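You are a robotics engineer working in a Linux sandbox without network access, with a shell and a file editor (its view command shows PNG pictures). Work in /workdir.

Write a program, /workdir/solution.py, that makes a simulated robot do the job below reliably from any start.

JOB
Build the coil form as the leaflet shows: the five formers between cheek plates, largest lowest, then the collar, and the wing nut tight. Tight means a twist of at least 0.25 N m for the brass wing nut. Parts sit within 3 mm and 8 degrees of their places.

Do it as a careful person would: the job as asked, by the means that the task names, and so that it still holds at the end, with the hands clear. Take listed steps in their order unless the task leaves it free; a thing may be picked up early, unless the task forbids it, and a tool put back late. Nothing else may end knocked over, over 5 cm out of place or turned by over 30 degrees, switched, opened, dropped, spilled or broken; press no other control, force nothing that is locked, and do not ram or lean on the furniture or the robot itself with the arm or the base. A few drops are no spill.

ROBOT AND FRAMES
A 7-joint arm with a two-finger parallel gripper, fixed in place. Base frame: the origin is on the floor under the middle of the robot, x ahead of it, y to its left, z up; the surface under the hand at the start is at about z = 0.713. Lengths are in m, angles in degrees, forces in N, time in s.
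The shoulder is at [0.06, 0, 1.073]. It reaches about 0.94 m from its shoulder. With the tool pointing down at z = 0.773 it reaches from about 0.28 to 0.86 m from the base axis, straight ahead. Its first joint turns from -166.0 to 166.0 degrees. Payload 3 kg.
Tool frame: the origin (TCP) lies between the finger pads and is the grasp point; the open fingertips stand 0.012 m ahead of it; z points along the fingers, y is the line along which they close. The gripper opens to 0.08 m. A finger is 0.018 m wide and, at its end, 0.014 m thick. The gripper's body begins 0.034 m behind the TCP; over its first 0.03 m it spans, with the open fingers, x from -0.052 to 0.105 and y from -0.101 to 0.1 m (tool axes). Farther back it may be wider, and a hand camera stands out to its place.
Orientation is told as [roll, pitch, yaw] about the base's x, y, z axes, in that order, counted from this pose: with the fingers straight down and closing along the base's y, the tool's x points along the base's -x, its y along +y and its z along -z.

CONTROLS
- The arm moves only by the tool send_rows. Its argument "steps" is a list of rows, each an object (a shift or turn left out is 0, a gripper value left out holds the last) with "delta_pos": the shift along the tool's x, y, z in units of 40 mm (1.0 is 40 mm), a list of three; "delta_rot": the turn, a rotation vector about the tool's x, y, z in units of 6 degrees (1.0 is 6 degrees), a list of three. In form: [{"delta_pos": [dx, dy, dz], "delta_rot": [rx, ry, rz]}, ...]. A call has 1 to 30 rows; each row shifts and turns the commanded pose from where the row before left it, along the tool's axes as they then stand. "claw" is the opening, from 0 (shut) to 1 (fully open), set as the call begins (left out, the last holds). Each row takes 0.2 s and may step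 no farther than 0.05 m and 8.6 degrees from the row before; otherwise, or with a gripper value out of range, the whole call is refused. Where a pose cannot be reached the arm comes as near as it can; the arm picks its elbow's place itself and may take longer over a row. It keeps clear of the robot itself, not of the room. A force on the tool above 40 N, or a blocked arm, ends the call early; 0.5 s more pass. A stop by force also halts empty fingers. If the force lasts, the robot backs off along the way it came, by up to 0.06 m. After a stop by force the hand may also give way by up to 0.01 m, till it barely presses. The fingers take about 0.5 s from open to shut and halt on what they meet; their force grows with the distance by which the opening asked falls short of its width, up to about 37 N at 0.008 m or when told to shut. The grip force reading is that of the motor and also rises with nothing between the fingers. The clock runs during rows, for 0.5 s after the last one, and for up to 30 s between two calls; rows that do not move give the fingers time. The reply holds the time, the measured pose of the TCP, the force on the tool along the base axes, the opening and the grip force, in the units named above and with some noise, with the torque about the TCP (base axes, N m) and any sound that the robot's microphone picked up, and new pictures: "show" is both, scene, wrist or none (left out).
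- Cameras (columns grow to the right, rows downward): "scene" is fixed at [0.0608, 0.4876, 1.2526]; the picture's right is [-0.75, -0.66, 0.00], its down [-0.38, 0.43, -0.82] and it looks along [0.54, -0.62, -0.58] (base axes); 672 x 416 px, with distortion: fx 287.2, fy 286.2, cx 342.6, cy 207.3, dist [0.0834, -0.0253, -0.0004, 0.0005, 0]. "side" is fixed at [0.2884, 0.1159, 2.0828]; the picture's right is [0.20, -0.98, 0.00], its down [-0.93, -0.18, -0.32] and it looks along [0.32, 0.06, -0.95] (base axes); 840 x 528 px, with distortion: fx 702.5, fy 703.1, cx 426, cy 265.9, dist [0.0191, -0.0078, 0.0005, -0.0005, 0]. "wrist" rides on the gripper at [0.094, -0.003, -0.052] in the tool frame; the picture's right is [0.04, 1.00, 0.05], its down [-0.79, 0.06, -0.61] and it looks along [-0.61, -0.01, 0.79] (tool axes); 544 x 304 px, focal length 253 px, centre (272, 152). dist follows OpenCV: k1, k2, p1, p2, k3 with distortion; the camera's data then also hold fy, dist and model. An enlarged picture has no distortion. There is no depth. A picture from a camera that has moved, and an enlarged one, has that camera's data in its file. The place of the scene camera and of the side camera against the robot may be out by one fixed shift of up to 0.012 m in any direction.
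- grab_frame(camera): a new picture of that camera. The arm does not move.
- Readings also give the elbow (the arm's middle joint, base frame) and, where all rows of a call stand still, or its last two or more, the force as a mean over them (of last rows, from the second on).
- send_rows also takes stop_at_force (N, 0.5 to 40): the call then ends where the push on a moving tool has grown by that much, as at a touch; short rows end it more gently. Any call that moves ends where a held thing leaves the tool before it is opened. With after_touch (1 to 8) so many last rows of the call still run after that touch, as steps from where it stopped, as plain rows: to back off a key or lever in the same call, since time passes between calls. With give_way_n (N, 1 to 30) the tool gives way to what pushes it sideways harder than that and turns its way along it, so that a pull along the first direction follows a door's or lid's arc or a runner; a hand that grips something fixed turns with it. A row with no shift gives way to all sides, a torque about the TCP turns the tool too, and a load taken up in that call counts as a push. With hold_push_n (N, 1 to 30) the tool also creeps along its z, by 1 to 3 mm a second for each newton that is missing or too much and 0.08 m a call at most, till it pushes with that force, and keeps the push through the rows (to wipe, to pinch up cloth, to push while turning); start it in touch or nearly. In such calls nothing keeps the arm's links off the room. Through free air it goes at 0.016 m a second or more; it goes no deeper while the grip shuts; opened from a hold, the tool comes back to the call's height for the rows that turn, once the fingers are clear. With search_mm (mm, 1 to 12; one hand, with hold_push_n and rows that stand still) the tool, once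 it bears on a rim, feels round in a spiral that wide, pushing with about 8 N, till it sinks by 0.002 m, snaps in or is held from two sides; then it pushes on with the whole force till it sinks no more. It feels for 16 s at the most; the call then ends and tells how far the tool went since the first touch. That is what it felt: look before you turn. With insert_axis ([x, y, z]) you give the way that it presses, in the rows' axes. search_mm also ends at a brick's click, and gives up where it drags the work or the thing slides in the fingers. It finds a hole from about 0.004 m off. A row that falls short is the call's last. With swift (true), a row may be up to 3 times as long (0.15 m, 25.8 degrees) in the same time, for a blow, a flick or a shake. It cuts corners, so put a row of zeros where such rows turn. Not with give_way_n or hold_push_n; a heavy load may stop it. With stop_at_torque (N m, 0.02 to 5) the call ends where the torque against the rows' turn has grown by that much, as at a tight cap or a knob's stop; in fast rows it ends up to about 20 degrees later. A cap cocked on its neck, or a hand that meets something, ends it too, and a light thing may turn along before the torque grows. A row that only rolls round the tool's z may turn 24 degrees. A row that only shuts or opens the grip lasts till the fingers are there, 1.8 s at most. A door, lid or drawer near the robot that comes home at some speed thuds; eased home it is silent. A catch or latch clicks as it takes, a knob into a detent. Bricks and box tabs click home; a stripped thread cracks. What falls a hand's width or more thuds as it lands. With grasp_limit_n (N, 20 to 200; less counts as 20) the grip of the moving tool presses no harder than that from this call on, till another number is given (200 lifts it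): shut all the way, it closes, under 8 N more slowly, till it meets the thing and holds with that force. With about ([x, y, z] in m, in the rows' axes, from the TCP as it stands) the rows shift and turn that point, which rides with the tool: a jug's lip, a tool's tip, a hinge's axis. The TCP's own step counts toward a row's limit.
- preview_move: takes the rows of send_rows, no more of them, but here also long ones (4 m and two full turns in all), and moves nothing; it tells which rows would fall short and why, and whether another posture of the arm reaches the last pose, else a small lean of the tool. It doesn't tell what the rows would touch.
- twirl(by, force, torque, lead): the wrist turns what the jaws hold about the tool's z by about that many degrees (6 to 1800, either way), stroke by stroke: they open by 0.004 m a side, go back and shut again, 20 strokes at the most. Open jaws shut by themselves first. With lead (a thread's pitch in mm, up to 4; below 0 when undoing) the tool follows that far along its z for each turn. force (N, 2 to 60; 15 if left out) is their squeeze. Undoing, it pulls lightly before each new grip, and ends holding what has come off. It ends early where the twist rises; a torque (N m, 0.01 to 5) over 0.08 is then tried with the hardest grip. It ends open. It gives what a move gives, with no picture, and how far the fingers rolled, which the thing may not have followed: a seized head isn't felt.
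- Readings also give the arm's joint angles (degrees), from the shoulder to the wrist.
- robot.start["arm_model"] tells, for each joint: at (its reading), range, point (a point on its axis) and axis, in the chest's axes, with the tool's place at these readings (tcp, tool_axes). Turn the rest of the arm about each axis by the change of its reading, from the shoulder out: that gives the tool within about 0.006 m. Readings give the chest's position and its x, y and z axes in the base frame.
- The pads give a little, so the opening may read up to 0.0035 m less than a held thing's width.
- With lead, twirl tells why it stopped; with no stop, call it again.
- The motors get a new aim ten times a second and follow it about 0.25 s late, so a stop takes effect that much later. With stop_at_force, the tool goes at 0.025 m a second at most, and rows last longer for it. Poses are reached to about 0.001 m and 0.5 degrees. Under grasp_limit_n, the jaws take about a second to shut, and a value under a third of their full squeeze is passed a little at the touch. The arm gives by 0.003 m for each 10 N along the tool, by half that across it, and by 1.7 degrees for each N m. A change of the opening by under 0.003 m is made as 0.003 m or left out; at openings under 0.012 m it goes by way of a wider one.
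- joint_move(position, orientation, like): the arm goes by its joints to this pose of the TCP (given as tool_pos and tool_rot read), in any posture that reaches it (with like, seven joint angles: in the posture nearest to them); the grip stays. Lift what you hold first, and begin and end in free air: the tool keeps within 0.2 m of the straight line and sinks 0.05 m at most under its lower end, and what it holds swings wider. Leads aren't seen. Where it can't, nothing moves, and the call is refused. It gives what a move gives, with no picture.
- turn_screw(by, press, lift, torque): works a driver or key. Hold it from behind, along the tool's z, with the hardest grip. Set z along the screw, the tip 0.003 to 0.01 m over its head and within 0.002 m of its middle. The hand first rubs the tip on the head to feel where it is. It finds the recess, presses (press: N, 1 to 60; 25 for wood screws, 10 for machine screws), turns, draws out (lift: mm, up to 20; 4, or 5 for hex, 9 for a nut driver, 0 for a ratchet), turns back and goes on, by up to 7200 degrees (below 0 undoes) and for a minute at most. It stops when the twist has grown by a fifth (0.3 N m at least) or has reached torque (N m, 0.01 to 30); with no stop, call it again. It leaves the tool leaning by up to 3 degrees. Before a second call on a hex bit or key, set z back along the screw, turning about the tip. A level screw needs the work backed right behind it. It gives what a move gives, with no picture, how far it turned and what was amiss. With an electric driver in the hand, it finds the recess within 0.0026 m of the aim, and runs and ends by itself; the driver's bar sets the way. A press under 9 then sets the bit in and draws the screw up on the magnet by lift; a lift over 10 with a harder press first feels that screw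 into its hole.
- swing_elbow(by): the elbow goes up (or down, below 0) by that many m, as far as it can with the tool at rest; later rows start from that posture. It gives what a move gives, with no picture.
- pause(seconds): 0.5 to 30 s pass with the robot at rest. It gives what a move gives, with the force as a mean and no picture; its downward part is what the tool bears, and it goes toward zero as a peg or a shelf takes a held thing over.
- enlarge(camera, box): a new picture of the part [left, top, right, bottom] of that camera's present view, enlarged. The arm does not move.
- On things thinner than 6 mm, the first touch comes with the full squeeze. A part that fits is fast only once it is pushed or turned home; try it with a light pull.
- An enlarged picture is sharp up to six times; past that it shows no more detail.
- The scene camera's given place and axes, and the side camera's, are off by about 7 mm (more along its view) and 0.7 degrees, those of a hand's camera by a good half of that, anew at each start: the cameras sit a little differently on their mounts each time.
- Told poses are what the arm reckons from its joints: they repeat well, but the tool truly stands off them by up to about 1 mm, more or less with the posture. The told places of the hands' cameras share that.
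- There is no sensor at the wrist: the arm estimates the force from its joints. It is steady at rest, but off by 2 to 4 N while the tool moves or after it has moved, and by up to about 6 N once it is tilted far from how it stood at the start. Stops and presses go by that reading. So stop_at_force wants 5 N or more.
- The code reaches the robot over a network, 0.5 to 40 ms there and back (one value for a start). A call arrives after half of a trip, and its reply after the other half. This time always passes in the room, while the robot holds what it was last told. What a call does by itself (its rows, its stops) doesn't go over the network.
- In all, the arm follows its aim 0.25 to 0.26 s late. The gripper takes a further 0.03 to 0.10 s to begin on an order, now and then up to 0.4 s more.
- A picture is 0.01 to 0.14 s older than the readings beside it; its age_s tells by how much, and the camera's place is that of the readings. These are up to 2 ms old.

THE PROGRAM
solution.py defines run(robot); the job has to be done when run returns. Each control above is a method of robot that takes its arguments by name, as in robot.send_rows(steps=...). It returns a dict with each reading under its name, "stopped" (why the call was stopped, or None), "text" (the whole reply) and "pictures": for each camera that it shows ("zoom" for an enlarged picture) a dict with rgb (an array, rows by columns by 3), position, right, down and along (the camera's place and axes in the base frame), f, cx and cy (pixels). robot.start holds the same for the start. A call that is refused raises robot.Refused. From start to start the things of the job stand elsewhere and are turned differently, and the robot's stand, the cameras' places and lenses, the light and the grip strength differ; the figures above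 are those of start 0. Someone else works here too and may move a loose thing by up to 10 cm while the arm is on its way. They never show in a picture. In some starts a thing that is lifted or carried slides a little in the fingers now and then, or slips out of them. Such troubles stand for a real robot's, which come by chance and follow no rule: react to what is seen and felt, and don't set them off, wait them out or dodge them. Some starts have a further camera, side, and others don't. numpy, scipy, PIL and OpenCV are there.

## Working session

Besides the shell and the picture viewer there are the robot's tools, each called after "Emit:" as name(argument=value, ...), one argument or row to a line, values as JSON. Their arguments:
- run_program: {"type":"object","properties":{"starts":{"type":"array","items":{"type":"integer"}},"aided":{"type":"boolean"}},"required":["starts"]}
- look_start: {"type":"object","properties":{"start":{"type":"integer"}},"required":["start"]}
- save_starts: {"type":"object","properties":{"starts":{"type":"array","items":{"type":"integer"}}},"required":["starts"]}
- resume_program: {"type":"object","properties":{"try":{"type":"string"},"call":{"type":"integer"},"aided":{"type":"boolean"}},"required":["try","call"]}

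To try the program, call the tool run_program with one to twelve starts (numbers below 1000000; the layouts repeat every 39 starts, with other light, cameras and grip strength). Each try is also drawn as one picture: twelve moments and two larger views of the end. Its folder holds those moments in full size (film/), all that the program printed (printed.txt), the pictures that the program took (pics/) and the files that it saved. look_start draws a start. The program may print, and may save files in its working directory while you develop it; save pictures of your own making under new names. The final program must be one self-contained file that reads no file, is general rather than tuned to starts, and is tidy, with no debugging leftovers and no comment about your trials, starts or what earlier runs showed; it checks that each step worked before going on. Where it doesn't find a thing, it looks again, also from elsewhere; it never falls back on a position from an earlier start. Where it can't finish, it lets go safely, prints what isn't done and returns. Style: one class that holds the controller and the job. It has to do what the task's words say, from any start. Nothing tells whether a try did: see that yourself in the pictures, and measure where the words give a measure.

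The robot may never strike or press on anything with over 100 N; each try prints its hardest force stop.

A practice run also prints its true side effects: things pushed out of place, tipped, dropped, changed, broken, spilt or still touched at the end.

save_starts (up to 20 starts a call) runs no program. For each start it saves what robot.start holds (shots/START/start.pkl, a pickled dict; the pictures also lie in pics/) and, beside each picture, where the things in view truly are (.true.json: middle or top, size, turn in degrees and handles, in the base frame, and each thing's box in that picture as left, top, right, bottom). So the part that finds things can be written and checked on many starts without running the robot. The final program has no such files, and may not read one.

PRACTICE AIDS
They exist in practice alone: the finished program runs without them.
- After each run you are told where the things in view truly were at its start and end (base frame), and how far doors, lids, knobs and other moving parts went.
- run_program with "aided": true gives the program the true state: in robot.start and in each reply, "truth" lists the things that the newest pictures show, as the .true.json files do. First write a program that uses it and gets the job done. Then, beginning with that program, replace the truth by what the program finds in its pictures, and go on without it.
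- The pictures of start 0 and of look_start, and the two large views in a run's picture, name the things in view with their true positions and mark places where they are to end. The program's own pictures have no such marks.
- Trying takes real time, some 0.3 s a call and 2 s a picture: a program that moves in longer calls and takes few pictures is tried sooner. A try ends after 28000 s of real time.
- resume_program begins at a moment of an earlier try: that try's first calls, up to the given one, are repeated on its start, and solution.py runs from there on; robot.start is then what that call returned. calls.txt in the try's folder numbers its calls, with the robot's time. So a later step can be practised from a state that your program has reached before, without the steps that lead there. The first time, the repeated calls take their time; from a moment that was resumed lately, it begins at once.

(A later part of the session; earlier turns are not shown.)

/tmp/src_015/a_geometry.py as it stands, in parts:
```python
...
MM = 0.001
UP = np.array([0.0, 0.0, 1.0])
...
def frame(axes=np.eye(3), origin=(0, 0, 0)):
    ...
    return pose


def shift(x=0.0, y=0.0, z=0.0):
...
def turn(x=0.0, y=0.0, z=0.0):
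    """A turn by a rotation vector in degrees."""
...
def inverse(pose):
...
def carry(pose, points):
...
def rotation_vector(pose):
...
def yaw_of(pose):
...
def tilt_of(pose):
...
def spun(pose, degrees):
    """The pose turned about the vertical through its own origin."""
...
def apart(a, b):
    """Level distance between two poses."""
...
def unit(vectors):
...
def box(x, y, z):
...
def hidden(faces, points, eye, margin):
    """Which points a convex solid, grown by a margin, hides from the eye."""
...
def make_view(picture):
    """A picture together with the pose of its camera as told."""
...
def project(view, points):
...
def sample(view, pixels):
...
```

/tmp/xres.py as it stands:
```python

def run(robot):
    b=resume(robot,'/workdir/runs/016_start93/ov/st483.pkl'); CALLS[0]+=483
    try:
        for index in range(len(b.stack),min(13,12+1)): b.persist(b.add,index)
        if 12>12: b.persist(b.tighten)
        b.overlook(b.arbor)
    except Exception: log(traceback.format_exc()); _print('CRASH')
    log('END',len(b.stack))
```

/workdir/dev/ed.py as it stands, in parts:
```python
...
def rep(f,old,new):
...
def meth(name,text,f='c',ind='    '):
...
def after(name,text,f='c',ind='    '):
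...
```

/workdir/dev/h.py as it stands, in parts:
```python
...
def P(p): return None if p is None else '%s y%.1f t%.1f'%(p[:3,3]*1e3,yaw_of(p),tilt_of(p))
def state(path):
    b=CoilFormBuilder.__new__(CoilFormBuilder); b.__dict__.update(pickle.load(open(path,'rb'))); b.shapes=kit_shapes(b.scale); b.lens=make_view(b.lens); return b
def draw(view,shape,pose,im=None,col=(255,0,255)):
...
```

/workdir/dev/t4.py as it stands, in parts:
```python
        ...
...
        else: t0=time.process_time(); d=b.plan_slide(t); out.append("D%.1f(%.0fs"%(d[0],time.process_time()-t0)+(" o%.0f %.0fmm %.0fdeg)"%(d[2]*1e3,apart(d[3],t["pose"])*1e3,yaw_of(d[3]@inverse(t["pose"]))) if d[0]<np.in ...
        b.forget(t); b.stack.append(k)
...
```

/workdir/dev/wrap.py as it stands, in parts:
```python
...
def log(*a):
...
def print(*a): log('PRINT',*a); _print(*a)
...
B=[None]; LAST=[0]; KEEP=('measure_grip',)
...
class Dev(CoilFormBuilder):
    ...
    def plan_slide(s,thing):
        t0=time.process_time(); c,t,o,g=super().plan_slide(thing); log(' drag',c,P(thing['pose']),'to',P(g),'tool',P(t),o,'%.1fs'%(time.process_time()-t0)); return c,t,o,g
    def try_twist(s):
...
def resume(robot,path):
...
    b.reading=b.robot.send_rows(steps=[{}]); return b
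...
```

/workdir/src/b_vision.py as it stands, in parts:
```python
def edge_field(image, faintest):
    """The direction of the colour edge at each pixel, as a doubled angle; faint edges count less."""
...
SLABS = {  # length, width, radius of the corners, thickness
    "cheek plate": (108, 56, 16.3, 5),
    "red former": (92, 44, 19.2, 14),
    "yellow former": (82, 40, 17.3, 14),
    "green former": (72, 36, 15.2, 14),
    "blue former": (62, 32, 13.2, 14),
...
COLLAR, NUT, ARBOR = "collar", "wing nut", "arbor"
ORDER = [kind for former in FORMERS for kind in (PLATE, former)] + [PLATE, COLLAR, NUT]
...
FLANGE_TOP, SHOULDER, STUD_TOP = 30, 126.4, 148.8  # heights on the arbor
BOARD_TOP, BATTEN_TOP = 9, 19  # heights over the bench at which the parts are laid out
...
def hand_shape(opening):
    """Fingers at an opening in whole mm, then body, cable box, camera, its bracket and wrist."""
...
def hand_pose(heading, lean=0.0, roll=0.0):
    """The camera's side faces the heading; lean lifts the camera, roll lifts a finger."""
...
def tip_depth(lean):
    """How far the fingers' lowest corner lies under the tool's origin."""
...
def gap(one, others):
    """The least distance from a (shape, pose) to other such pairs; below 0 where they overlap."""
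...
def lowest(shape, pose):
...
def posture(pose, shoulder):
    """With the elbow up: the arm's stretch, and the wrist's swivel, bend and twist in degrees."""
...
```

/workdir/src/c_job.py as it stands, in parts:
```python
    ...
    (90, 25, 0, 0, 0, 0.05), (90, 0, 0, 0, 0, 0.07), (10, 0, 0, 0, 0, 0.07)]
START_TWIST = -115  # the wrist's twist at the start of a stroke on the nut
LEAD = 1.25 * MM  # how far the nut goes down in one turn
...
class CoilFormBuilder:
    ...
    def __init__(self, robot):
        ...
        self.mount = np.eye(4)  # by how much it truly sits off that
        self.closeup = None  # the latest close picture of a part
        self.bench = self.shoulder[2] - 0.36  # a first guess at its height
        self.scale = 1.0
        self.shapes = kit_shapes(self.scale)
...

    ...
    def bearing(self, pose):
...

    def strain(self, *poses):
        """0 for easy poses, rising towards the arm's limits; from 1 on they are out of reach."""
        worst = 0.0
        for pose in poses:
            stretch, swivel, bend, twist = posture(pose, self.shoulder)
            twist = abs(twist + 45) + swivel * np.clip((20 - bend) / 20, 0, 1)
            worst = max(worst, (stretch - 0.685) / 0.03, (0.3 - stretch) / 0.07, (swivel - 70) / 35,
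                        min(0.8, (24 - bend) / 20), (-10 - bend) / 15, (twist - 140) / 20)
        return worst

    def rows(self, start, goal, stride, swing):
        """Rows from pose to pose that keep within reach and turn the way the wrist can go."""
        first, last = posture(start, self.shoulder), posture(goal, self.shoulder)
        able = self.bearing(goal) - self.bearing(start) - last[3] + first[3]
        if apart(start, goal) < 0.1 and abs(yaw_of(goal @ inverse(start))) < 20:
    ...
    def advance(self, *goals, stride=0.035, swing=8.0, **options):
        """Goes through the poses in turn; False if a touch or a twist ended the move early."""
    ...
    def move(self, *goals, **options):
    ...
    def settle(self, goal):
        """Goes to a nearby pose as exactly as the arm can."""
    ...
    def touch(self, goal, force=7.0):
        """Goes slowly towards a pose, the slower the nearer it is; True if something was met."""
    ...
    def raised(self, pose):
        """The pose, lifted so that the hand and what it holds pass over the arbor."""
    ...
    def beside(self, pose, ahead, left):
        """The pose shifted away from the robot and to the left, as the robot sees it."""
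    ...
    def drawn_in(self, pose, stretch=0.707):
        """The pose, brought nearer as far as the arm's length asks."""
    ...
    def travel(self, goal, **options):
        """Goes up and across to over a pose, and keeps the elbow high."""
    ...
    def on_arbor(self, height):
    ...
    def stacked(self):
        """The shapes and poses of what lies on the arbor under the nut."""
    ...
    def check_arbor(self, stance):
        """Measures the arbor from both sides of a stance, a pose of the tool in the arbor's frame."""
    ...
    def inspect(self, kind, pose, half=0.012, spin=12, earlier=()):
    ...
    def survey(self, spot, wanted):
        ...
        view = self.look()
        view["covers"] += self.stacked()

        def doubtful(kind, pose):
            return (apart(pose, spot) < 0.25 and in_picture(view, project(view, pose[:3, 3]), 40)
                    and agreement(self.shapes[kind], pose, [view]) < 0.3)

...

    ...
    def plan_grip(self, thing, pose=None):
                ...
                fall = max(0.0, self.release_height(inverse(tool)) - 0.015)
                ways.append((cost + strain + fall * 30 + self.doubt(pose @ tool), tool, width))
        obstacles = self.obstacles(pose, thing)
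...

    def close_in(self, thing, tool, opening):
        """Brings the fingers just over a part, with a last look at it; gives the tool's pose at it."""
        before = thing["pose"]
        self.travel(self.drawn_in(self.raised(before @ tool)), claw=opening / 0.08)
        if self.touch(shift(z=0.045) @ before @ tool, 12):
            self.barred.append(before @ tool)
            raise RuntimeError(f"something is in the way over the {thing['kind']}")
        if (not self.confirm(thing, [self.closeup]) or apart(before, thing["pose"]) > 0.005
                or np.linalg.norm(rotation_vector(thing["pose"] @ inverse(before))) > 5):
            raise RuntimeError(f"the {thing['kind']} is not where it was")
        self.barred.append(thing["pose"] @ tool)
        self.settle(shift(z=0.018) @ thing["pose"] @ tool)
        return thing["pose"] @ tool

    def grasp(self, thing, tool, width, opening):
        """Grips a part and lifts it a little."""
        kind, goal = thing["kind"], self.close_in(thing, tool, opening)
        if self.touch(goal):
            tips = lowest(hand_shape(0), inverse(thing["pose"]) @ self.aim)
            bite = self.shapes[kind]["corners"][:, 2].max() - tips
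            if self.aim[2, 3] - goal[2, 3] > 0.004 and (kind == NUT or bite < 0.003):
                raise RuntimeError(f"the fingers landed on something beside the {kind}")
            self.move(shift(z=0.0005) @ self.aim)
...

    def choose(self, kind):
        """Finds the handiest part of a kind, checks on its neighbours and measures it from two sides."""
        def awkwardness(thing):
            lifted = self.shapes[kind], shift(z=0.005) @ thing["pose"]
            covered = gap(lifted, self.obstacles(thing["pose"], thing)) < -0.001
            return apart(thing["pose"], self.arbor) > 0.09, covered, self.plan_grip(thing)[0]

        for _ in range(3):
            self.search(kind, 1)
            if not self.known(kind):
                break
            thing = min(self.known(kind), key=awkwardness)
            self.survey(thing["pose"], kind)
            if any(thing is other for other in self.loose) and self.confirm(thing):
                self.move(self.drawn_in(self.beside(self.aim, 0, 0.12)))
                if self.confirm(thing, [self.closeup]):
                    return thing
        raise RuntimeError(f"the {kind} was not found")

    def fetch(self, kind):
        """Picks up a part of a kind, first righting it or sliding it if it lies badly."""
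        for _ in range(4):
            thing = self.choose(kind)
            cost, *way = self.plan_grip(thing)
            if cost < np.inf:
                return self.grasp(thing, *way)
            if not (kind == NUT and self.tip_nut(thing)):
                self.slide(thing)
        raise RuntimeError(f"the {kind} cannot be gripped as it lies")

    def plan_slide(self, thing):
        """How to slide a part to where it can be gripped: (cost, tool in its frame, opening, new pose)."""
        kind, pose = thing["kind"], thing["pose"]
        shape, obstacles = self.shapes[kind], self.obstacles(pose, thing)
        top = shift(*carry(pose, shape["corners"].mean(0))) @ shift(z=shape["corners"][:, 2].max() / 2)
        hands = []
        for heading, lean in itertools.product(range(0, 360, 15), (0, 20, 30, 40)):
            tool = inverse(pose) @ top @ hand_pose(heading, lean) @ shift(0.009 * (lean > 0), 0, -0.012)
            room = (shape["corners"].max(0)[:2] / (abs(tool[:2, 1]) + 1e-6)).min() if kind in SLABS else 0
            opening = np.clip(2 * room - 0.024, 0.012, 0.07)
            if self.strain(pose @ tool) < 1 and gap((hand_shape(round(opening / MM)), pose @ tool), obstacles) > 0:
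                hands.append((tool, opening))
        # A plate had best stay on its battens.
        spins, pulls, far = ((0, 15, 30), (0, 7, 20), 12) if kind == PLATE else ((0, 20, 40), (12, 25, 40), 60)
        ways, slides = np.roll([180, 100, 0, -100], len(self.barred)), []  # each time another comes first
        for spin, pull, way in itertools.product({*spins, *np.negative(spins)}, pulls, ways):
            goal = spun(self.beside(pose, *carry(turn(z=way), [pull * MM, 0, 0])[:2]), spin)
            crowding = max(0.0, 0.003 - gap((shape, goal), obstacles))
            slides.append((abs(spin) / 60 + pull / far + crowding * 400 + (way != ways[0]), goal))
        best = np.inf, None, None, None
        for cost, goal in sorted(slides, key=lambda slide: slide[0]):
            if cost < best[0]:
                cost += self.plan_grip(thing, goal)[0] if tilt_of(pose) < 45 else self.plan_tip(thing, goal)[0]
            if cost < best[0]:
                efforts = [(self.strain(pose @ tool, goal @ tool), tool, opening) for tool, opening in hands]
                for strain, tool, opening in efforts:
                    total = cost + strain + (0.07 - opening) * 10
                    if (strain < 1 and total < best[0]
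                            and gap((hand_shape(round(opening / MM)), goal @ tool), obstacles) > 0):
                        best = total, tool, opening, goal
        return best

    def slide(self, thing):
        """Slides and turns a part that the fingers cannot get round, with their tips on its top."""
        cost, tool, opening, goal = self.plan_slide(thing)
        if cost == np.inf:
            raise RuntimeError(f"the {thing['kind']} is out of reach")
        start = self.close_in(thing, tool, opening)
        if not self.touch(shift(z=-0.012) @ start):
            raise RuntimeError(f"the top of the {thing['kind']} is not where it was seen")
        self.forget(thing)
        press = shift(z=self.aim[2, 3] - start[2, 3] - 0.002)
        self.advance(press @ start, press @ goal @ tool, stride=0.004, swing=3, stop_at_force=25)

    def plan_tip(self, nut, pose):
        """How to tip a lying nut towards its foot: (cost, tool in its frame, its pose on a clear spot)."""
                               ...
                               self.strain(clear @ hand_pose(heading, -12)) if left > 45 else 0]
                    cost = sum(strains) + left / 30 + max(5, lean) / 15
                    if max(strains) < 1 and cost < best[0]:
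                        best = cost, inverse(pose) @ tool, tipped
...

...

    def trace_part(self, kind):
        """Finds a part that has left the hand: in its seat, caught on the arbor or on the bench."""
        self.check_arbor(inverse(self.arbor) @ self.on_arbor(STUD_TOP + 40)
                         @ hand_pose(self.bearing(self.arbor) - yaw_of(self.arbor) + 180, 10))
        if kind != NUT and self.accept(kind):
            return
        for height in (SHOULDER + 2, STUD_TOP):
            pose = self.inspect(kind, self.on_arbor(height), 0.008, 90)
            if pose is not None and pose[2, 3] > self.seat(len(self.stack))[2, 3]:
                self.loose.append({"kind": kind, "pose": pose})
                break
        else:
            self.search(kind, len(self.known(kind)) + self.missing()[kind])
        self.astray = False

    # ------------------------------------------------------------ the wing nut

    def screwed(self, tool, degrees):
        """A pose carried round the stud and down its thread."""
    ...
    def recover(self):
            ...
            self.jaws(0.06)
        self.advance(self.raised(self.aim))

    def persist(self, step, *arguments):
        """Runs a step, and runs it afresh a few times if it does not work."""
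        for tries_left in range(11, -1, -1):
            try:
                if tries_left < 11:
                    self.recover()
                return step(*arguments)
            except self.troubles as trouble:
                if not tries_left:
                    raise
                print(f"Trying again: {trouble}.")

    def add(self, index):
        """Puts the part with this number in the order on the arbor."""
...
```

View /workdir/dev/a.png

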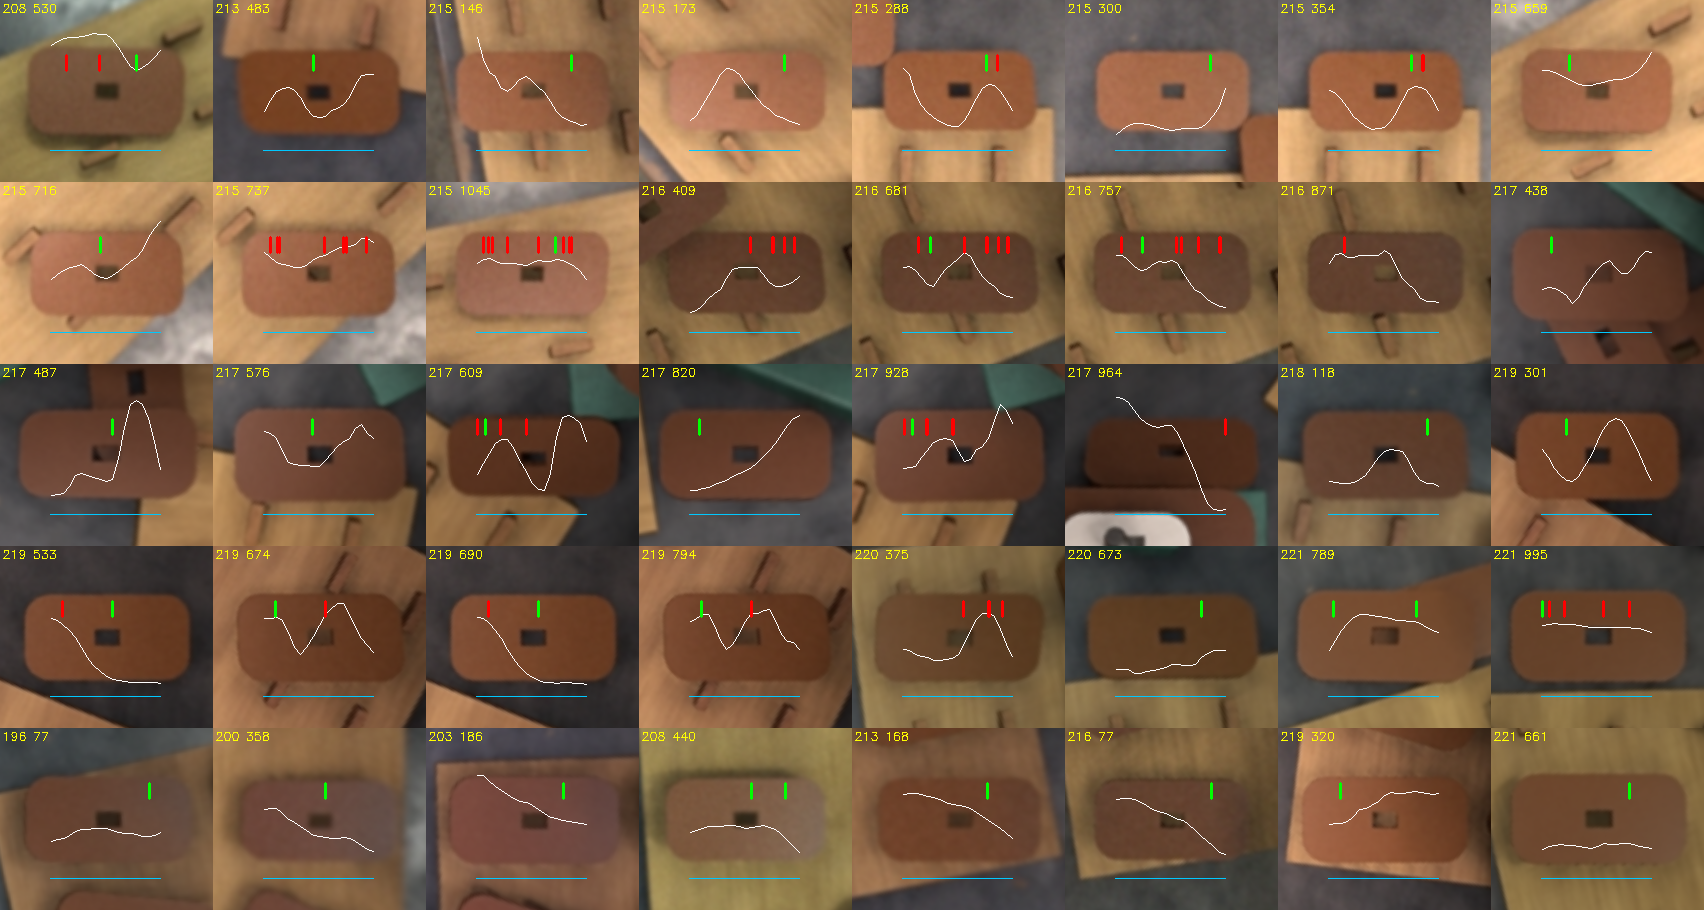

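```bash
cd /workdir/dev && cp -r ../src /tmp/src_before_clutter && python - <<'E'
from ed import *
rep('c','''        self.closeup = None  # the latest close picture of a part
''','''        self.closeup = None  # the latest close picture of a part
        self.overview = None  # the edges in the latest picture of a part's surroundings
''')
rep('c','''        view["covers"] += self.stacked()

        def doubtful''','''        view["covers"] += self.stacked()
        self.overview = dict(view, image=np.linalg.norm(edge_field(view["image"], 10), axis=2))

        def doubtful''')
meth('strain','''
    def strain(self, *poses):
        """0 for easy poses, rising towards the arm's limits; from 1 on they are out of reach."""
        worst = 0.0
        for pose in poses:
            stretch, swivel, bend, twist = posture(pose, self.shoulder)
            twist = abs(twist + 45) + swivel * np.clip((20 - bend) / 20, 0, 1)
            worst = max(worst, (stretch - 0.685) / 0.03, (0.3 - stretch) / 0.07, (swivel - 70) / 35,
                        min(0.8, (24 - bend) / 20), (-10 - bend) / 15, (twist - 140) / 20)
            # The leaflet stands behind the arbor, so the wrist had best not reach far beyond that.
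            wrist = (pose @ shift(z=-0.2) - self.arbor)[:3, 3]
            worst = max(worst, min(0.95, carry(turn(z=-self.bearing(self.arbor)), wrist)[0] / 0.1 - 0.8))
        return worst
''')
meth('grips','''
    def laid_out(self, kind, pose):
        """Whether a part lies level and as high as it does on its board or its battens."""
        usual = self.on_arbor(BATTEN_TOP if kind == PLATE else BOARD_TOP)
        return tilt_of(pose) < 3 and abs((pose - usual)[2, 3]) < 0.003

    def grips(self, kind, pose):
        """Ways to hold a part, as (cost, pose of the tool in the part's frame, width held)."""
        size, rolls = MM * self.scale, {0: 0}
        if kind in SLABS:
            length, width, radius, _ = np.multiply(SLABS[kind], size)
            flat = length / 2 - radius - 0.009
            tips = 0.0015 if kind != PLATE else -0.0065 if self.laid_out(kind, pose) else 0.0003
            ways = [(abs(lean - 20) / 60 + max(0.0, back - flat) * 60, end, back, lean)
                    for end in (0, 180) for lean in range(-10, 41, 10)
                    for back in (0.004, 0.4 * flat, 0.7 * flat, flat, flat + 0.006)]
        elif kind == COLLAR:
            width, tips = 32 * size, 0.0015
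            ways = [(abs(lean - 10) / 60, end, 0.002, lean) for end in range(0, 360, 20) for lean in (0, 10, 25)]
        else:
            width, tips = 18 * size, 0.0025
            ways = [(0, end, 0, 0) for end in (0, 180)]
        if kind == PLATE and abs(pose[2, 1]) > 0.07:
            # The low edge of a plate that leans on a batten is best reached with a level hand.
            on_board = abs(lowest(self.shapes[kind], pose) - self.on_arbor(BOARD_TOP)[2, 3]) < 0.004
            rolls = {0: 0.8 * on_board, np.degrees(pose[2, 1]).clip(-14, 14): 0.8 - 0.8 * on_board}
        for (cost, end, back, lean), (roll, extra) in itertools.product(ways, rolls.items()):
            height = tips + tip_depth(lean) - width / 2 * abs(np.radians(roll))
            yield cost + extra, turn(x=-roll) @ turn(z=end) @ shift(-back, 0, height) @ hand_pose(0, lean), width
''')
after('doubt','''
    def clutter(self, thing, points):
        """How much shows at some points by a part that lies oddly, such as battens or a board's rim."""
        if self.laid_out(thing["kind"], thing["pose"]) and not self.barred:
            return 0.0
        back, eye = inverse(thing["pose"]), self.overview["camera"][:3, 3]
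        own = [hidden(faces, carry(back, points), carry(back, eye), 0.003)
               for faces in self.shapes[thing["kind"]]["solids"]]
        return 8 * np.mean(sample(self.overview, project(self.overview, points)[None]) * ~np.any(own, 0))

    def risk(self, thing, tool, width):
        """How likely the fingers, on either side of a width, are to come down on something."""
        across = width / 2 + np.linspace(0.004, 0.02, 9)
        soles = box(np.linspace(-0.011, 0.011, 12), np.r_[across, -across], (0.009,))
        return self.doubt(tool) + self.clutter(thing, carry(tool, soles))
''')
rep('c','ways.append((cost + strain + fall * 30 + self.doubt(pose @ tool), tool, width))','ways.append((cost + strain + fall * 30 + self.risk(thing, pose @ tool, width), tool, width))')
rep('c','''                    cost = sum(strains) + left / 30 + max(5, lean) / 15
''','''                    cost = sum(strains) + left / 30 + max(5, lean) / 15 + self.risk(nut, tool, 0.044)
''')
meth('close_in','''
    def close_in(self, thing, tool, opening):
        """Brings the fingers just over a part, with a last look at it; gives the tool's pose at it."""
        before = thing["pose"]
        self.travel(self.drawn_in(self.raised(before @ tool)), claw=opening / 0.08)
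        met = self.touch(shift(z=0.045) @ before @ tool, 12)
        if not met and (not self.confirm(thing, [self.closeup]) or apart(before, thing["pose"]) > 0.005
                        or np.linalg.norm(rotation_vector(thing["pose"] @ inverse(before))) > 7):
            raise RuntimeError(f"the {thing['kind']} is not where it was")
        goal = thing["pose"] @ tool
        self.barred.append(goal)
        if met or self.touch(shift(z=0.018) @ goal, 12):
            raise RuntimeError(f"something is in the way over the {thing['kind']}")
        self.settle(shift(z=0.018) @ goal)
        return goal
''')
rep('c','''            tips = lowest(hand_shape(0), inverse(thing["pose"]) @ self.aim)
            bite = self.shapes[kind]["corners"][:, 2].max() - tips
            if self.aim[2, 3] - goal[2, 3] > 0.004 and (kind == NUT or bite < 0.003):
''','''            tips = box((-0.009, 0.009), (-width / 2, width / 2), (0.012,))
            heights = carry(inverse(thing["pose"]) @ self.aim, tips)[:, 2].reshape(2, 2)
            bite = self.shapes[kind]["corners"][:, 2].max() - heights.min(0).max()
            if self.aim[2, 3] - goal[2, 3] > 0.004 and (kind == NUT or bite < 0.003):
''')
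meth('choose','''
    def choose(self, kind):
        """Finds the handiest part of a kind, checks on its neighbours and measures it from two sides."""
        def awkwardness(thing):
            pose = thing["pose"]
            covered = gap((self.shapes[kind], shift(z=0.005) @ pose), self.obstacles(pose, thing)) < -0.001
            return apart(pose, self.arbor) > 0.09, covered, not self.laid_out(kind, pose), self.plan_grip(thing)[0]

        for _ in range(3):
            self.search(kind, 1)
            if not self.known(kind):
                break
            thing = min(self.known(kind), key=awkwardness)
            self.survey(thing["pose"], kind)
            if any(thing is other for other in self.loose) and self.confirm(thing):
                self.move(self.drawn_in(self.beside(self.aim, 0, 0.12)))
                if self.confirm(thing, [self.closeup]):
                    return thing
        raise RuntimeError(f"the {kind} was not found")
''')
rep('c','''            return apart(pose, self.arbor) > 0.09, covered, not self.laid_out(kind, pose), self.plan_grip(thing)[0]
''','''            return apart(pose, self.arbor) > 0.09, covered, self.plan_grip(thing)[0] - 2 * self.laid_out(kind, pose)
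''')
meth('fetch','''
    def fetch(self, kind):
        """Picks up a part of a kind, first righting it or sliding it if it lies badly."""
        for _ in range(5):
            thing = self.choose(kind)
            if len(self.barred) % 4 == 3 and self.slide(thing):
                continue
            cost, *way = self.plan_grip(thing)
            if cost < np.inf:
                return self.grasp(thing, *way)
            if not (kind == NUT and self.tip_nut(thing) or self.slide(thing)):
                self.barred = []
                break
        raise RuntimeError(f"the {kind} cannot be gripped as it lies")

    def presses(self, kind, pose):
        """Ways to set the fingertips on a part's top, as (cost, tool in the part's frame, opening)."""
        corners = self.shapes[kind]["corners"]
        middle = carry(pose, corners.mean(0)) + UP * corners[:, 2].max() / 2
        outward = unit((pose - self.arbor)[:3, 3] * [1, 1, 0]) * corners[:, 1].max() / 2
        for heading, lean, out in itertools.product(range(0, 360, 15), (-12, 0, 20, 30, 40), (0, 1)):
            tool = shift(*middle + out * outward) @ hand_pose(heading, lean)
            tool = inverse(pose) @ tool @ shift(0.009 * np.sign(lean), 0, -0.012)
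            room = (corners.max(0)[:2] / (abs(tool[:2, 1]) + 1e-6)).min() if kind in SLABS else 0
            opening = np.clip(2 * room - 0.024 - 0.02 * out, 0.012, 0.07)
            yield (0.07 - opening) * 10 + out, tool, opening
''')
meth('plan_slide','''
    def plan_slide(self, thing):
        """How to slide a part to where it can be gripped: (cost, tool in its frame, opening, new pose)."""
        kind, pose = thing["kind"], thing["pose"]
        shape, obstacles = self.shapes[kind], self.obstacles(pose, thing)

        def fits(tool, opening):
            return self.strain(tool) < 1 and gap((hand_shape(round(opening / MM)), tool), obstacles) > 0

        hands = sorted(self.presses(kind, pose), key=lambda hand: hand[0] + self.strain(pose @ hand[1]))
        hands = [(cost, tool, opening) for cost, tool, opening in hands if fits(pose @ tool, opening)]
        spins, pulls, far = (0, 20, 40, 70), (12, 25, 45, 75), 60
        if kind == PLATE and self.laid_out(kind, pose):
            spins, pulls, far = (0, 15, 30), (0, 7, 20), 12  # it had best stay on its battens
        ways, slides = np.roll(range(-180, 180, 45), 3 * len(self.barred)), []  # each time another comes first
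        for spin, pull, way in itertools.product({*spins, *np.negative(spins)}, pulls, ways):
            goal = spun(self.beside(pose, *carry(turn(z=way), [pull * MM, 0, 0])[:2]), spin)
            halfway = frame(spun(pose, spin / 2)[:3, :3], (pose + goal)[:3, 3] / 2)
            room = min(gap((shape, goal), obstacles), gap((shape, halfway), obstacles) + 0.003, 0.003)
            crowding = (0.003 - room) * 400 + 3 * self.clutter(thing, carry(goal, shape["edges"][:, 0]))
            slides.append((abs(spin) / 60 + pull / far + crowding + (way != ways[0]), goal))
        best = np.inf, None, None, None
        for cost, goal in sorted(slides, key=lambda slide: slide[0])[:120 if hands else 0]:
            if cost < best[0]:
                cost += self.plan_grip(thing, goal)[0] if tilt_of(pose) < 45 else self.plan_tip(thing, goal)[0]
            for effort, tool, opening in hands if cost < best[0] else []:
                total = cost + effort + self.strain(pose @ tool, goal @ tool)
                if total < best[0] and fits(goal @ tool, opening):
                    best = total, tool, opening, goal
        return best
''')
meth('slide','''
    def slide(self, thing):
        """Slides and turns a part with the fingertips on its top; False if there is no way to."""
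        cost, tool, opening, goal = self.plan_slide(thing)
        if cost < np.inf:
            start = self.close_in(thing, tool, opening)
            if not self.touch(shift(z=-0.012) @ start):
                raise RuntimeError(f"the top of the {thing['kind']} is not where it was seen")
            self.forget(thing)
            press = shift(z=self.aim[2, 3] - start[2, 3] - 0.002)
            self.advance(press @ start, press @ goal @ tool, stride=0.004, swing=3, stop_at_force=25)
        return cost < np.inf
''')
meth('trace_part','''
    def trace_part(self, kind):
        """Finds a part that has left the hand: in its seat, caught on the arbor or on the bench."""
        self.check_arbor(inverse(self.arbor) @ self.on_arbor(STUD_TOP + 40)
                         @ hand_pose(self.bearing(self.arbor) - yaw_of(self.arbor) + 180, 10))
        if kind != NUT and self.accept(kind):
            return
        seat = self.seat(len(self.stack))
        perches = [(self.on_arbor(SHOULDER + 2), 0.008), (self.on_arbor(STUD_TOP), 0.008)]
        for perch, half in perches + [(seat, 0.048)] * (kind != PLATE):
            pose = self.inspect(kind, perch, half, 90)
            if pose is not None and pose[2, 3] > seat[2, 3] - 0.003:
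                self.loose.append({"kind": kind, "pose": pose})
                break
        else:
            self.search(kind, len(self.known(kind)) + self.missing()[kind])
        self.astray = False
''')
rep('c','''        self.advance(self.raised(self.aim))

    def persist''','''        if not self.advance(self.raised(self.aim), stride=0.02):
            self.advance(self.beside(self.aim, -0.03, 0), self.raised(self.beside(self.aim, -0.08, 0)), stride=0.01)

    def persist''')
meth('persist','''
    def persist(self, step, *arguments):
        """Runs a step, and runs it afresh if it does not work."""
        for attempt in range(1, ATTEMPTS + 1):
            try:
                if attempt > 1:
                    self.recover()
                return step(*arguments)
            except self.troubles as trouble:
                if attempt == ATTEMPTS:
                    raise
                print(f"Trying again: {trouble}.")
''')
rep('c','''START_TWIST = ''','''ATTEMPTS = 18  # at each step
START_TWIST = ''')
rep('w',"b.lens=make_view(b.lens); B[0]=b","b.lens=make_view(b.lens); B[0]=b; b.__dict__.setdefault('overview',dict(b.lens,image=0*b.lens['image'][...,0]))")
rep('w',"log(' drag',c,","log(' drag','%.2f'%c,")
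E
sed -i "s/b.lens=make_view(b.lens); return b/b.lens=make_view(b.lens); b.__dict__.setdefault('overview',dict(b.lens,image=0*b.lens['image'][...,0])); return b/" h.py
cat > t14.py <<'E'
from h import *
for s in (215,217,218,220,222):
    run=f'023_start{s}'; st=sorted(int(os.path.basename(f)[2:-4]) for f in glob.glob(f'/workdir/runs/{run}/ov/st*.pkl'))[-1]
    b=state(f'/workdir/runs/{run}/ov/st{st}.pkl'); b.barred=[]; kind=ORDER[len(b.stack)]
    for th in b.known(kind):
        t0=time.time(); g=b.plan_grip(th)[0]; c,t,o,goal=b.plan_slide(th)
        print(s,st,kind,P(inverse(b.arbor)@th['pose']),'grip',g,'slide %.2f'%c,t is not None and (P(inverse(b.arbor)@goal),P(t),o),'%.1fs'%(time.time()-t0))
E
python t14.py; cat t4.py | head -30
```

```text
215 1343 white former [-17.9 -67.5   6. ] y-4.7 t14.8 grip inf slide 2.08 ('[ -76.8 -113.8    6. ] y-4.7 t14.8', '[ 2.7 -5.7 27. ] y-58.1 t125.3', np.float64(0.024984526088239034)) 16.0s
217 1031 cheek plate [-16.6  80.1  12.7] y-179.8 t24.3 grip 3.411133804289336 slide 2.36 ('[-60.1  91.7  12.7] y-179.8 t24.3', '[ 0.4 12.4 14.8] y87.0 t167.7', np.float64(0.07)) 11.5s
218 310 red former [ 3.4 81.6  1.5] y-172.3 t0.2 grip inf slide inf False 0.7s
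220 893 white former [  81.3 -133.8    0.5] y72.1 t0.1 grip inf slide 4.15 ('[  69.4 -132.7    0.5] y112.1 t0.1', '[-1.7 -0.7 29.1] y21.7 t150.1', np.float64(0.012)) 5.2s
222 660 cheek plate [56.5 75.  18.2] y6.4 t0.0 grip 0.5721725886981637 slide 2.67 ('[65.5 92.9 18.2] y6.4 t0.0', '[-0.5 -1.7 19.7] y74.4 t150.0', np.float64(0.07)) 2.4s
222 660 cheek plate [-2.2 86.5  6.6] y5.6 t0.1 grip inf slide 3.50 ('[-67.9 122.7   6.6] y25.6 t0.1', '[ 1.  13.4 16.8] y-74.8 t179.9', np.float64(0.0632141753636354)) 18.1s
exec(open('/workdir/dev/h.py').read())
def world(s):
    st,T=load(s)
    class R: start=st
    b=CoilFormBuilder(R); e=[e for e in T if 'arbor' in e['name']][0]; b.scale=round(e['size'][1]/.15,3); b.shapes=kit_shapes(b.scale)
    b.arbor=shift(*e['centre'][:2],e['foot_top_z'][0])@turn(z=e['yaw']+90)
    for e in T:
        k=[k for k in set(ORDER) if k.split()[0] in e['name'].split()[:2] and 'board' not in e['name']]
        if k:
            p=shift(*e['centre'][:2],e['foot_top_z'][0])@turn(z=e['yaw']+(0 if k[0]==NUT else 90))
            if k[0]==NUT and e['tilt']>45: p=p@shift(0,.011,.009)@turn(x=90)
            b.loose.append({'kind':k[0],'pose':p})
    return b
if __name__=='__main__':
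  for s in range(39):
    b=world(s); out=[]
    for k in ORDER:
        if not b.known(k): out.append('?'); b.stack.append(k); continue
        c,t=min([(b.plan_grip(t),t) for t in b.known(k)],key=lambda x:x[0][0])
        if c[0]<np.inf: out.append('%.1f'%c[0]+('f%.0f'%(b.release_height(inverse(c[1]))*1e3) if b.release_height(inverse(c[1]))>.035 else '')+('o%.0f'%((c[3]-c[2])*1e3) if c[3]-c[2]<.005 else ''))
        elif k==NUT: out.append("L%.1f"%b.plan_tip(t,t["pose"])[0] if tilt_of(t['pose'])>45 else 'NO')
        else: t0=time.process_time(); d=b.plan_slide(t); out.append("D%.1f(%.0fs"%(d[0],time.process_time()-t0)+(" o%.0f %.0fmm %.0fdeg)"%(d[2]*1e3,apart(d[3],t["pose"])*1e3,yaw_of(d[3]@inverse(t["pose"]))) if d[0]<np.inf else ")"))
        b.forget(t); b.stack.append(k)
    print(s,' '.join(out))
```

```bash
cd /workdir && ls && ls runs | tail -20 && wc -l src/*.py && cat dev/mk.sh dev/res.sh dev/wrap.py
```

```text
__pycache__
dev
pics
runs
shots
solution.py
src
start0
021_start196
021_start198
021_start200
021_start201
021_start202
021_start203
021_start205
021_start208
021_start211
021_start212
021_start213
021_start214
023_start215
023_start216
023_start217
023_start218
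023_start219
023_start220
023_start221
023_start222
  233 src/a_geometry.py
  233 src/b_vision.py
  935 src/c_job.py
 1401 total
cd /workdir; cat src/a_geometry.py src/b_vision.py src/c_job.py "$@" > solution.py; python -m py_compile solution.py
# res.sh run_start call [last index] [extra file]
cat > /tmp/xres.py <<X

def run(robot):
    b=resume(robot,'/workdir/runs/$1/ov/st$2.pkl'); CALLS[0]+=$2
    try:
        for index in range(len(b.stack),min(13,${3:-13}+1)): b.persist(b.add,index)
        if ${3:-13}>12: b.persist(b.tighten)
        b.overlook(b.arbor)
    except Exception: log(traceback.format_exc()); _print('CRASH')
    log('END',len(b.stack))
X
sh /workdir/dev/mk.sh dev/wrap.py $4 /tmp/xres.py

# ======== development wrapper
import pickle,time,os,sys,traceback
np.set_printoptions(suppress=True,linewidth=200,precision=1)
LOG=open('log.txt','w'); T0=time.time(); os.makedirs('ov',exist_ok=True); NFIT=[0]; CALLS=[0]; CLOCK=[0]
def log(*a):
    LOG.write('%d %.0f '%(CALLS[0],CLOCK[0])+' '.join(str(x) for x in a)+'\n'); LOG.flush()
_print=print
def print(*a): log('PRINT',*a); _print(*a)
def P(p): return None if p is None else '%s y%.1f t%.1f'%(p[:3,3]*1e3,yaw_of(p),tilt_of(p))
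def draw(view,shape,pose):
    im=view['rgb'][...,::-1].copy(); Q,T=seen_edges(shape,pose,view['camera'][:3,3],view['covers'])
    for u in project(view,carry(pose,Q)):
        if abs(u).max()<5000: cv2.circle(im,tuple(int(a*16) for a in u),10,(255,0,255),-1,cv2.LINE_AA,4)
    return im
strip=lambda v:{k:a for k,a in v.items() if k not in('image','field')}
_fit=fit; _locate=locate
def fit(shape,pose,views,*a,**k):
    s,p=_fit(shape,pose,views,*a,**k); who=sys._getframe(1).f_code.co_name
    return (s,p) if who in('locate','<genexpr>') or (who=='spot_arbor' and s>.6) else note(shape,pose,views,s,p,who)
def locate(shape,pose,views,*a):
    s,p=_locate(shape,pose,views,*a); x=''
    if agreement(shape,p,views)>.5: x='share %.2f'%colour_share(shape,p,views[0])
    return (s,p) if sys._getframe(1).f_code.co_name=='scan_for_nut' else note(shape,pose,views,s,p,sys._getframe(2).f_code.co_name,x)
def note(shape,pose,views,s,p,who,x=""):
    NFIT[0]+=1
    kind=[n for n,h in B[0].shapes.items() if h is shape]; kind=kind[0].split()[0] if kind else '?'
    LAST[0]=s
    log('  fit',NFIT[0],who,kind,'%.2f'%s,'d',(p[:3,3]-pose[:3,3])*1e3,rotation_vector(p@inverse(pose)),x)
    cv2.imwrite('ov/%03d_%s_%s.jpg'%(NFIT[0],who,kind),np.vstack([draw(v,shape,p) for v in views]),[1,85])
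    if s<.6 or who in KEEP: pickle.dump((kind,pose,p,[dict(strip(v),covers=[({'solids':c['solids']},q) for c,q in v['covers']]) for v in views],B[0].scale,B[0].tool()),open('ov/%03d.pkl'%NFIT[0],'wb'))
    return s,p
B=[None]; LAST=[0]; KEEP=('measure_grip',)
class Spy:
    def __init__(s,r): s.r=r; s.start=r.start; s.Refused=r.Refused; s.truth=[]
    def __getattr__(s,n):
        def f(**k):
            CALLS[0]+=1; r=getattr(s.r,n)(**k); CLOCK[0]=r.get('time_s',CLOCK[0])
            if r.get('truth'): s.truth=r['truth']
            if 'tool_pos' in r:
                extra=[l for l in r['text'].split('\n') if l.split(':')[0] not in('time_s','tool_pos','tool_rot','wrist_force','ft_torque','grip_width','finger_force','joint angles','elbow','chest position','chest axes') and not l.startswith(('joints allow','mean force','stops so far'))]
                o={a:b for a,b in k.items() if a!='steps'}
                if n!='swing_elbow' and (extra or r['stopped'] or set(o)-{'claw'} or o.get('claw')==0): log('  call',n,o,np.array(r['tool_pos'])*1e3,'F',r['wrist_force'],'Tz',r['ft_torque'][2],'w',r['grip_width'],'q7',r['joint angles'][6],' | '.join(extra)[:260])
            return r
        return f
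class Dev(CoilFormBuilder):
    def save(s,name): pickle.dump({k:v for k,v in s.__dict__.items() if k!='robot'},open(name+'.pkl','wb')); log('SAVED',name)
    def calibrate(s):
        super().calibrate(); log('CAL',P(s.arbor),'s %.4f'%s.scale,s.mount[:3,3]*1e3,rotation_vector(s.mount).round(2).tolist(),'real %.0f'%(time.time()-T0))
    def add(s,kind):
        log('ADD',len(s.stack),ORDER[kind],'real %.0f cpu %.0f'%(time.time()-T0,time.process_time()))
        s.save('st%d'%CALLS[0]); super().add(kind)
    def save(s,name): pickle.dump({k:v for k,v in s.__dict__.items() if k not in('robot','shapes','reading','troubles')}|{'lens':strip(s.lens)},open('ov/'+name+'.pkl','wb'))
    def grasp(s,thing,tool,width,opening):
        log(' grasp',thing['kind'],P(thing['pose']),'tool',P(tool),'open %.1f'%((opening-width)*1e3),'fall %.0f'%(s.release_height(inverse(tool))*1e3),np.array(posture(thing['pose']@tool,s.shoulder))*[1e3,1,1,1]); super().grasp(thing,tool,width,opening)
    def candidates(s,kind,spot,view):
        t=time.process_time(); c=super().candidates(kind,spot,view)
        if kind==NUT: log('  nutc',len(c),'%.1fs'%(time.process_time()-t),[P(p) for p in c if s.vacant(kind,p)][:4])
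        return c
    def plan_slide(s,thing):
        t0=time.process_time(); c,t,o,g=super().plan_slide(thing); log(' drag','%.2f'%c,P(thing['pose']),'to',P(g),'tool',P(t),o,'%.1fs'%(time.process_time()-t0)); return c,t,o,g
    def try_twist(s):
        t=super().try_twist(); log('  twist','%.2f'%t,'h %.1f'%((s.nut_height-s.seat(12)[2,3])*1e3)); return t
    def advance(s,*g,**k):
        ok=super().advance(*g,**k); q=s.reading['joint angles']; p=posture(s.tool(),s.shoulder)
        if abs(q[4])>100 or abs(q[6]-p[3])>45: log('  WOUND',q,np.array(p))
        return ok
    def recover(s):
        s.robot.grab_frame(camera='scene'); log('  TRUTH',[(e['name'].split()[0],*[round(x*1e3) for x in e['centre']],e['yaw'],e['tilt']) for e in s.robot.truth if 'leaflet' not in e['name']]); super().recover()
    def survey(s,spot,kinds=()):
        super().survey(spot,kinds); log(' survey',spot[:2,3]*1e3,'missing',dict(s.missing()))
def resume(robot,path):
    b=Dev.__new__(Dev); b.__dict__.update(pickle.load(open(path,'rb'))); b.robot=Spy(robot); b.troubles=RuntimeError,robot.Refused; b.shapes=kit_shapes(b.scale); b.lens=make_view(b.lens); B[0]=b; b.__dict__.setdefault('overview',dict(b.lens,image=0*b.lens['image'][...,0]))
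    b.reading=b.robot.send_rows(steps=[{}]); return b
def run(robot):
    b=B[0]=Dev(Spy(robot))
    try: b.build()
    except Exception: log(traceback.format_exc()); _print('CRASH')
    b.robot.grab_frame(camera='scene'); b.save('end'); log('END',b.stack and len(b.stack),'real %.0f cpu %.0f'%(time.time()-T0,time.process_time()))
```

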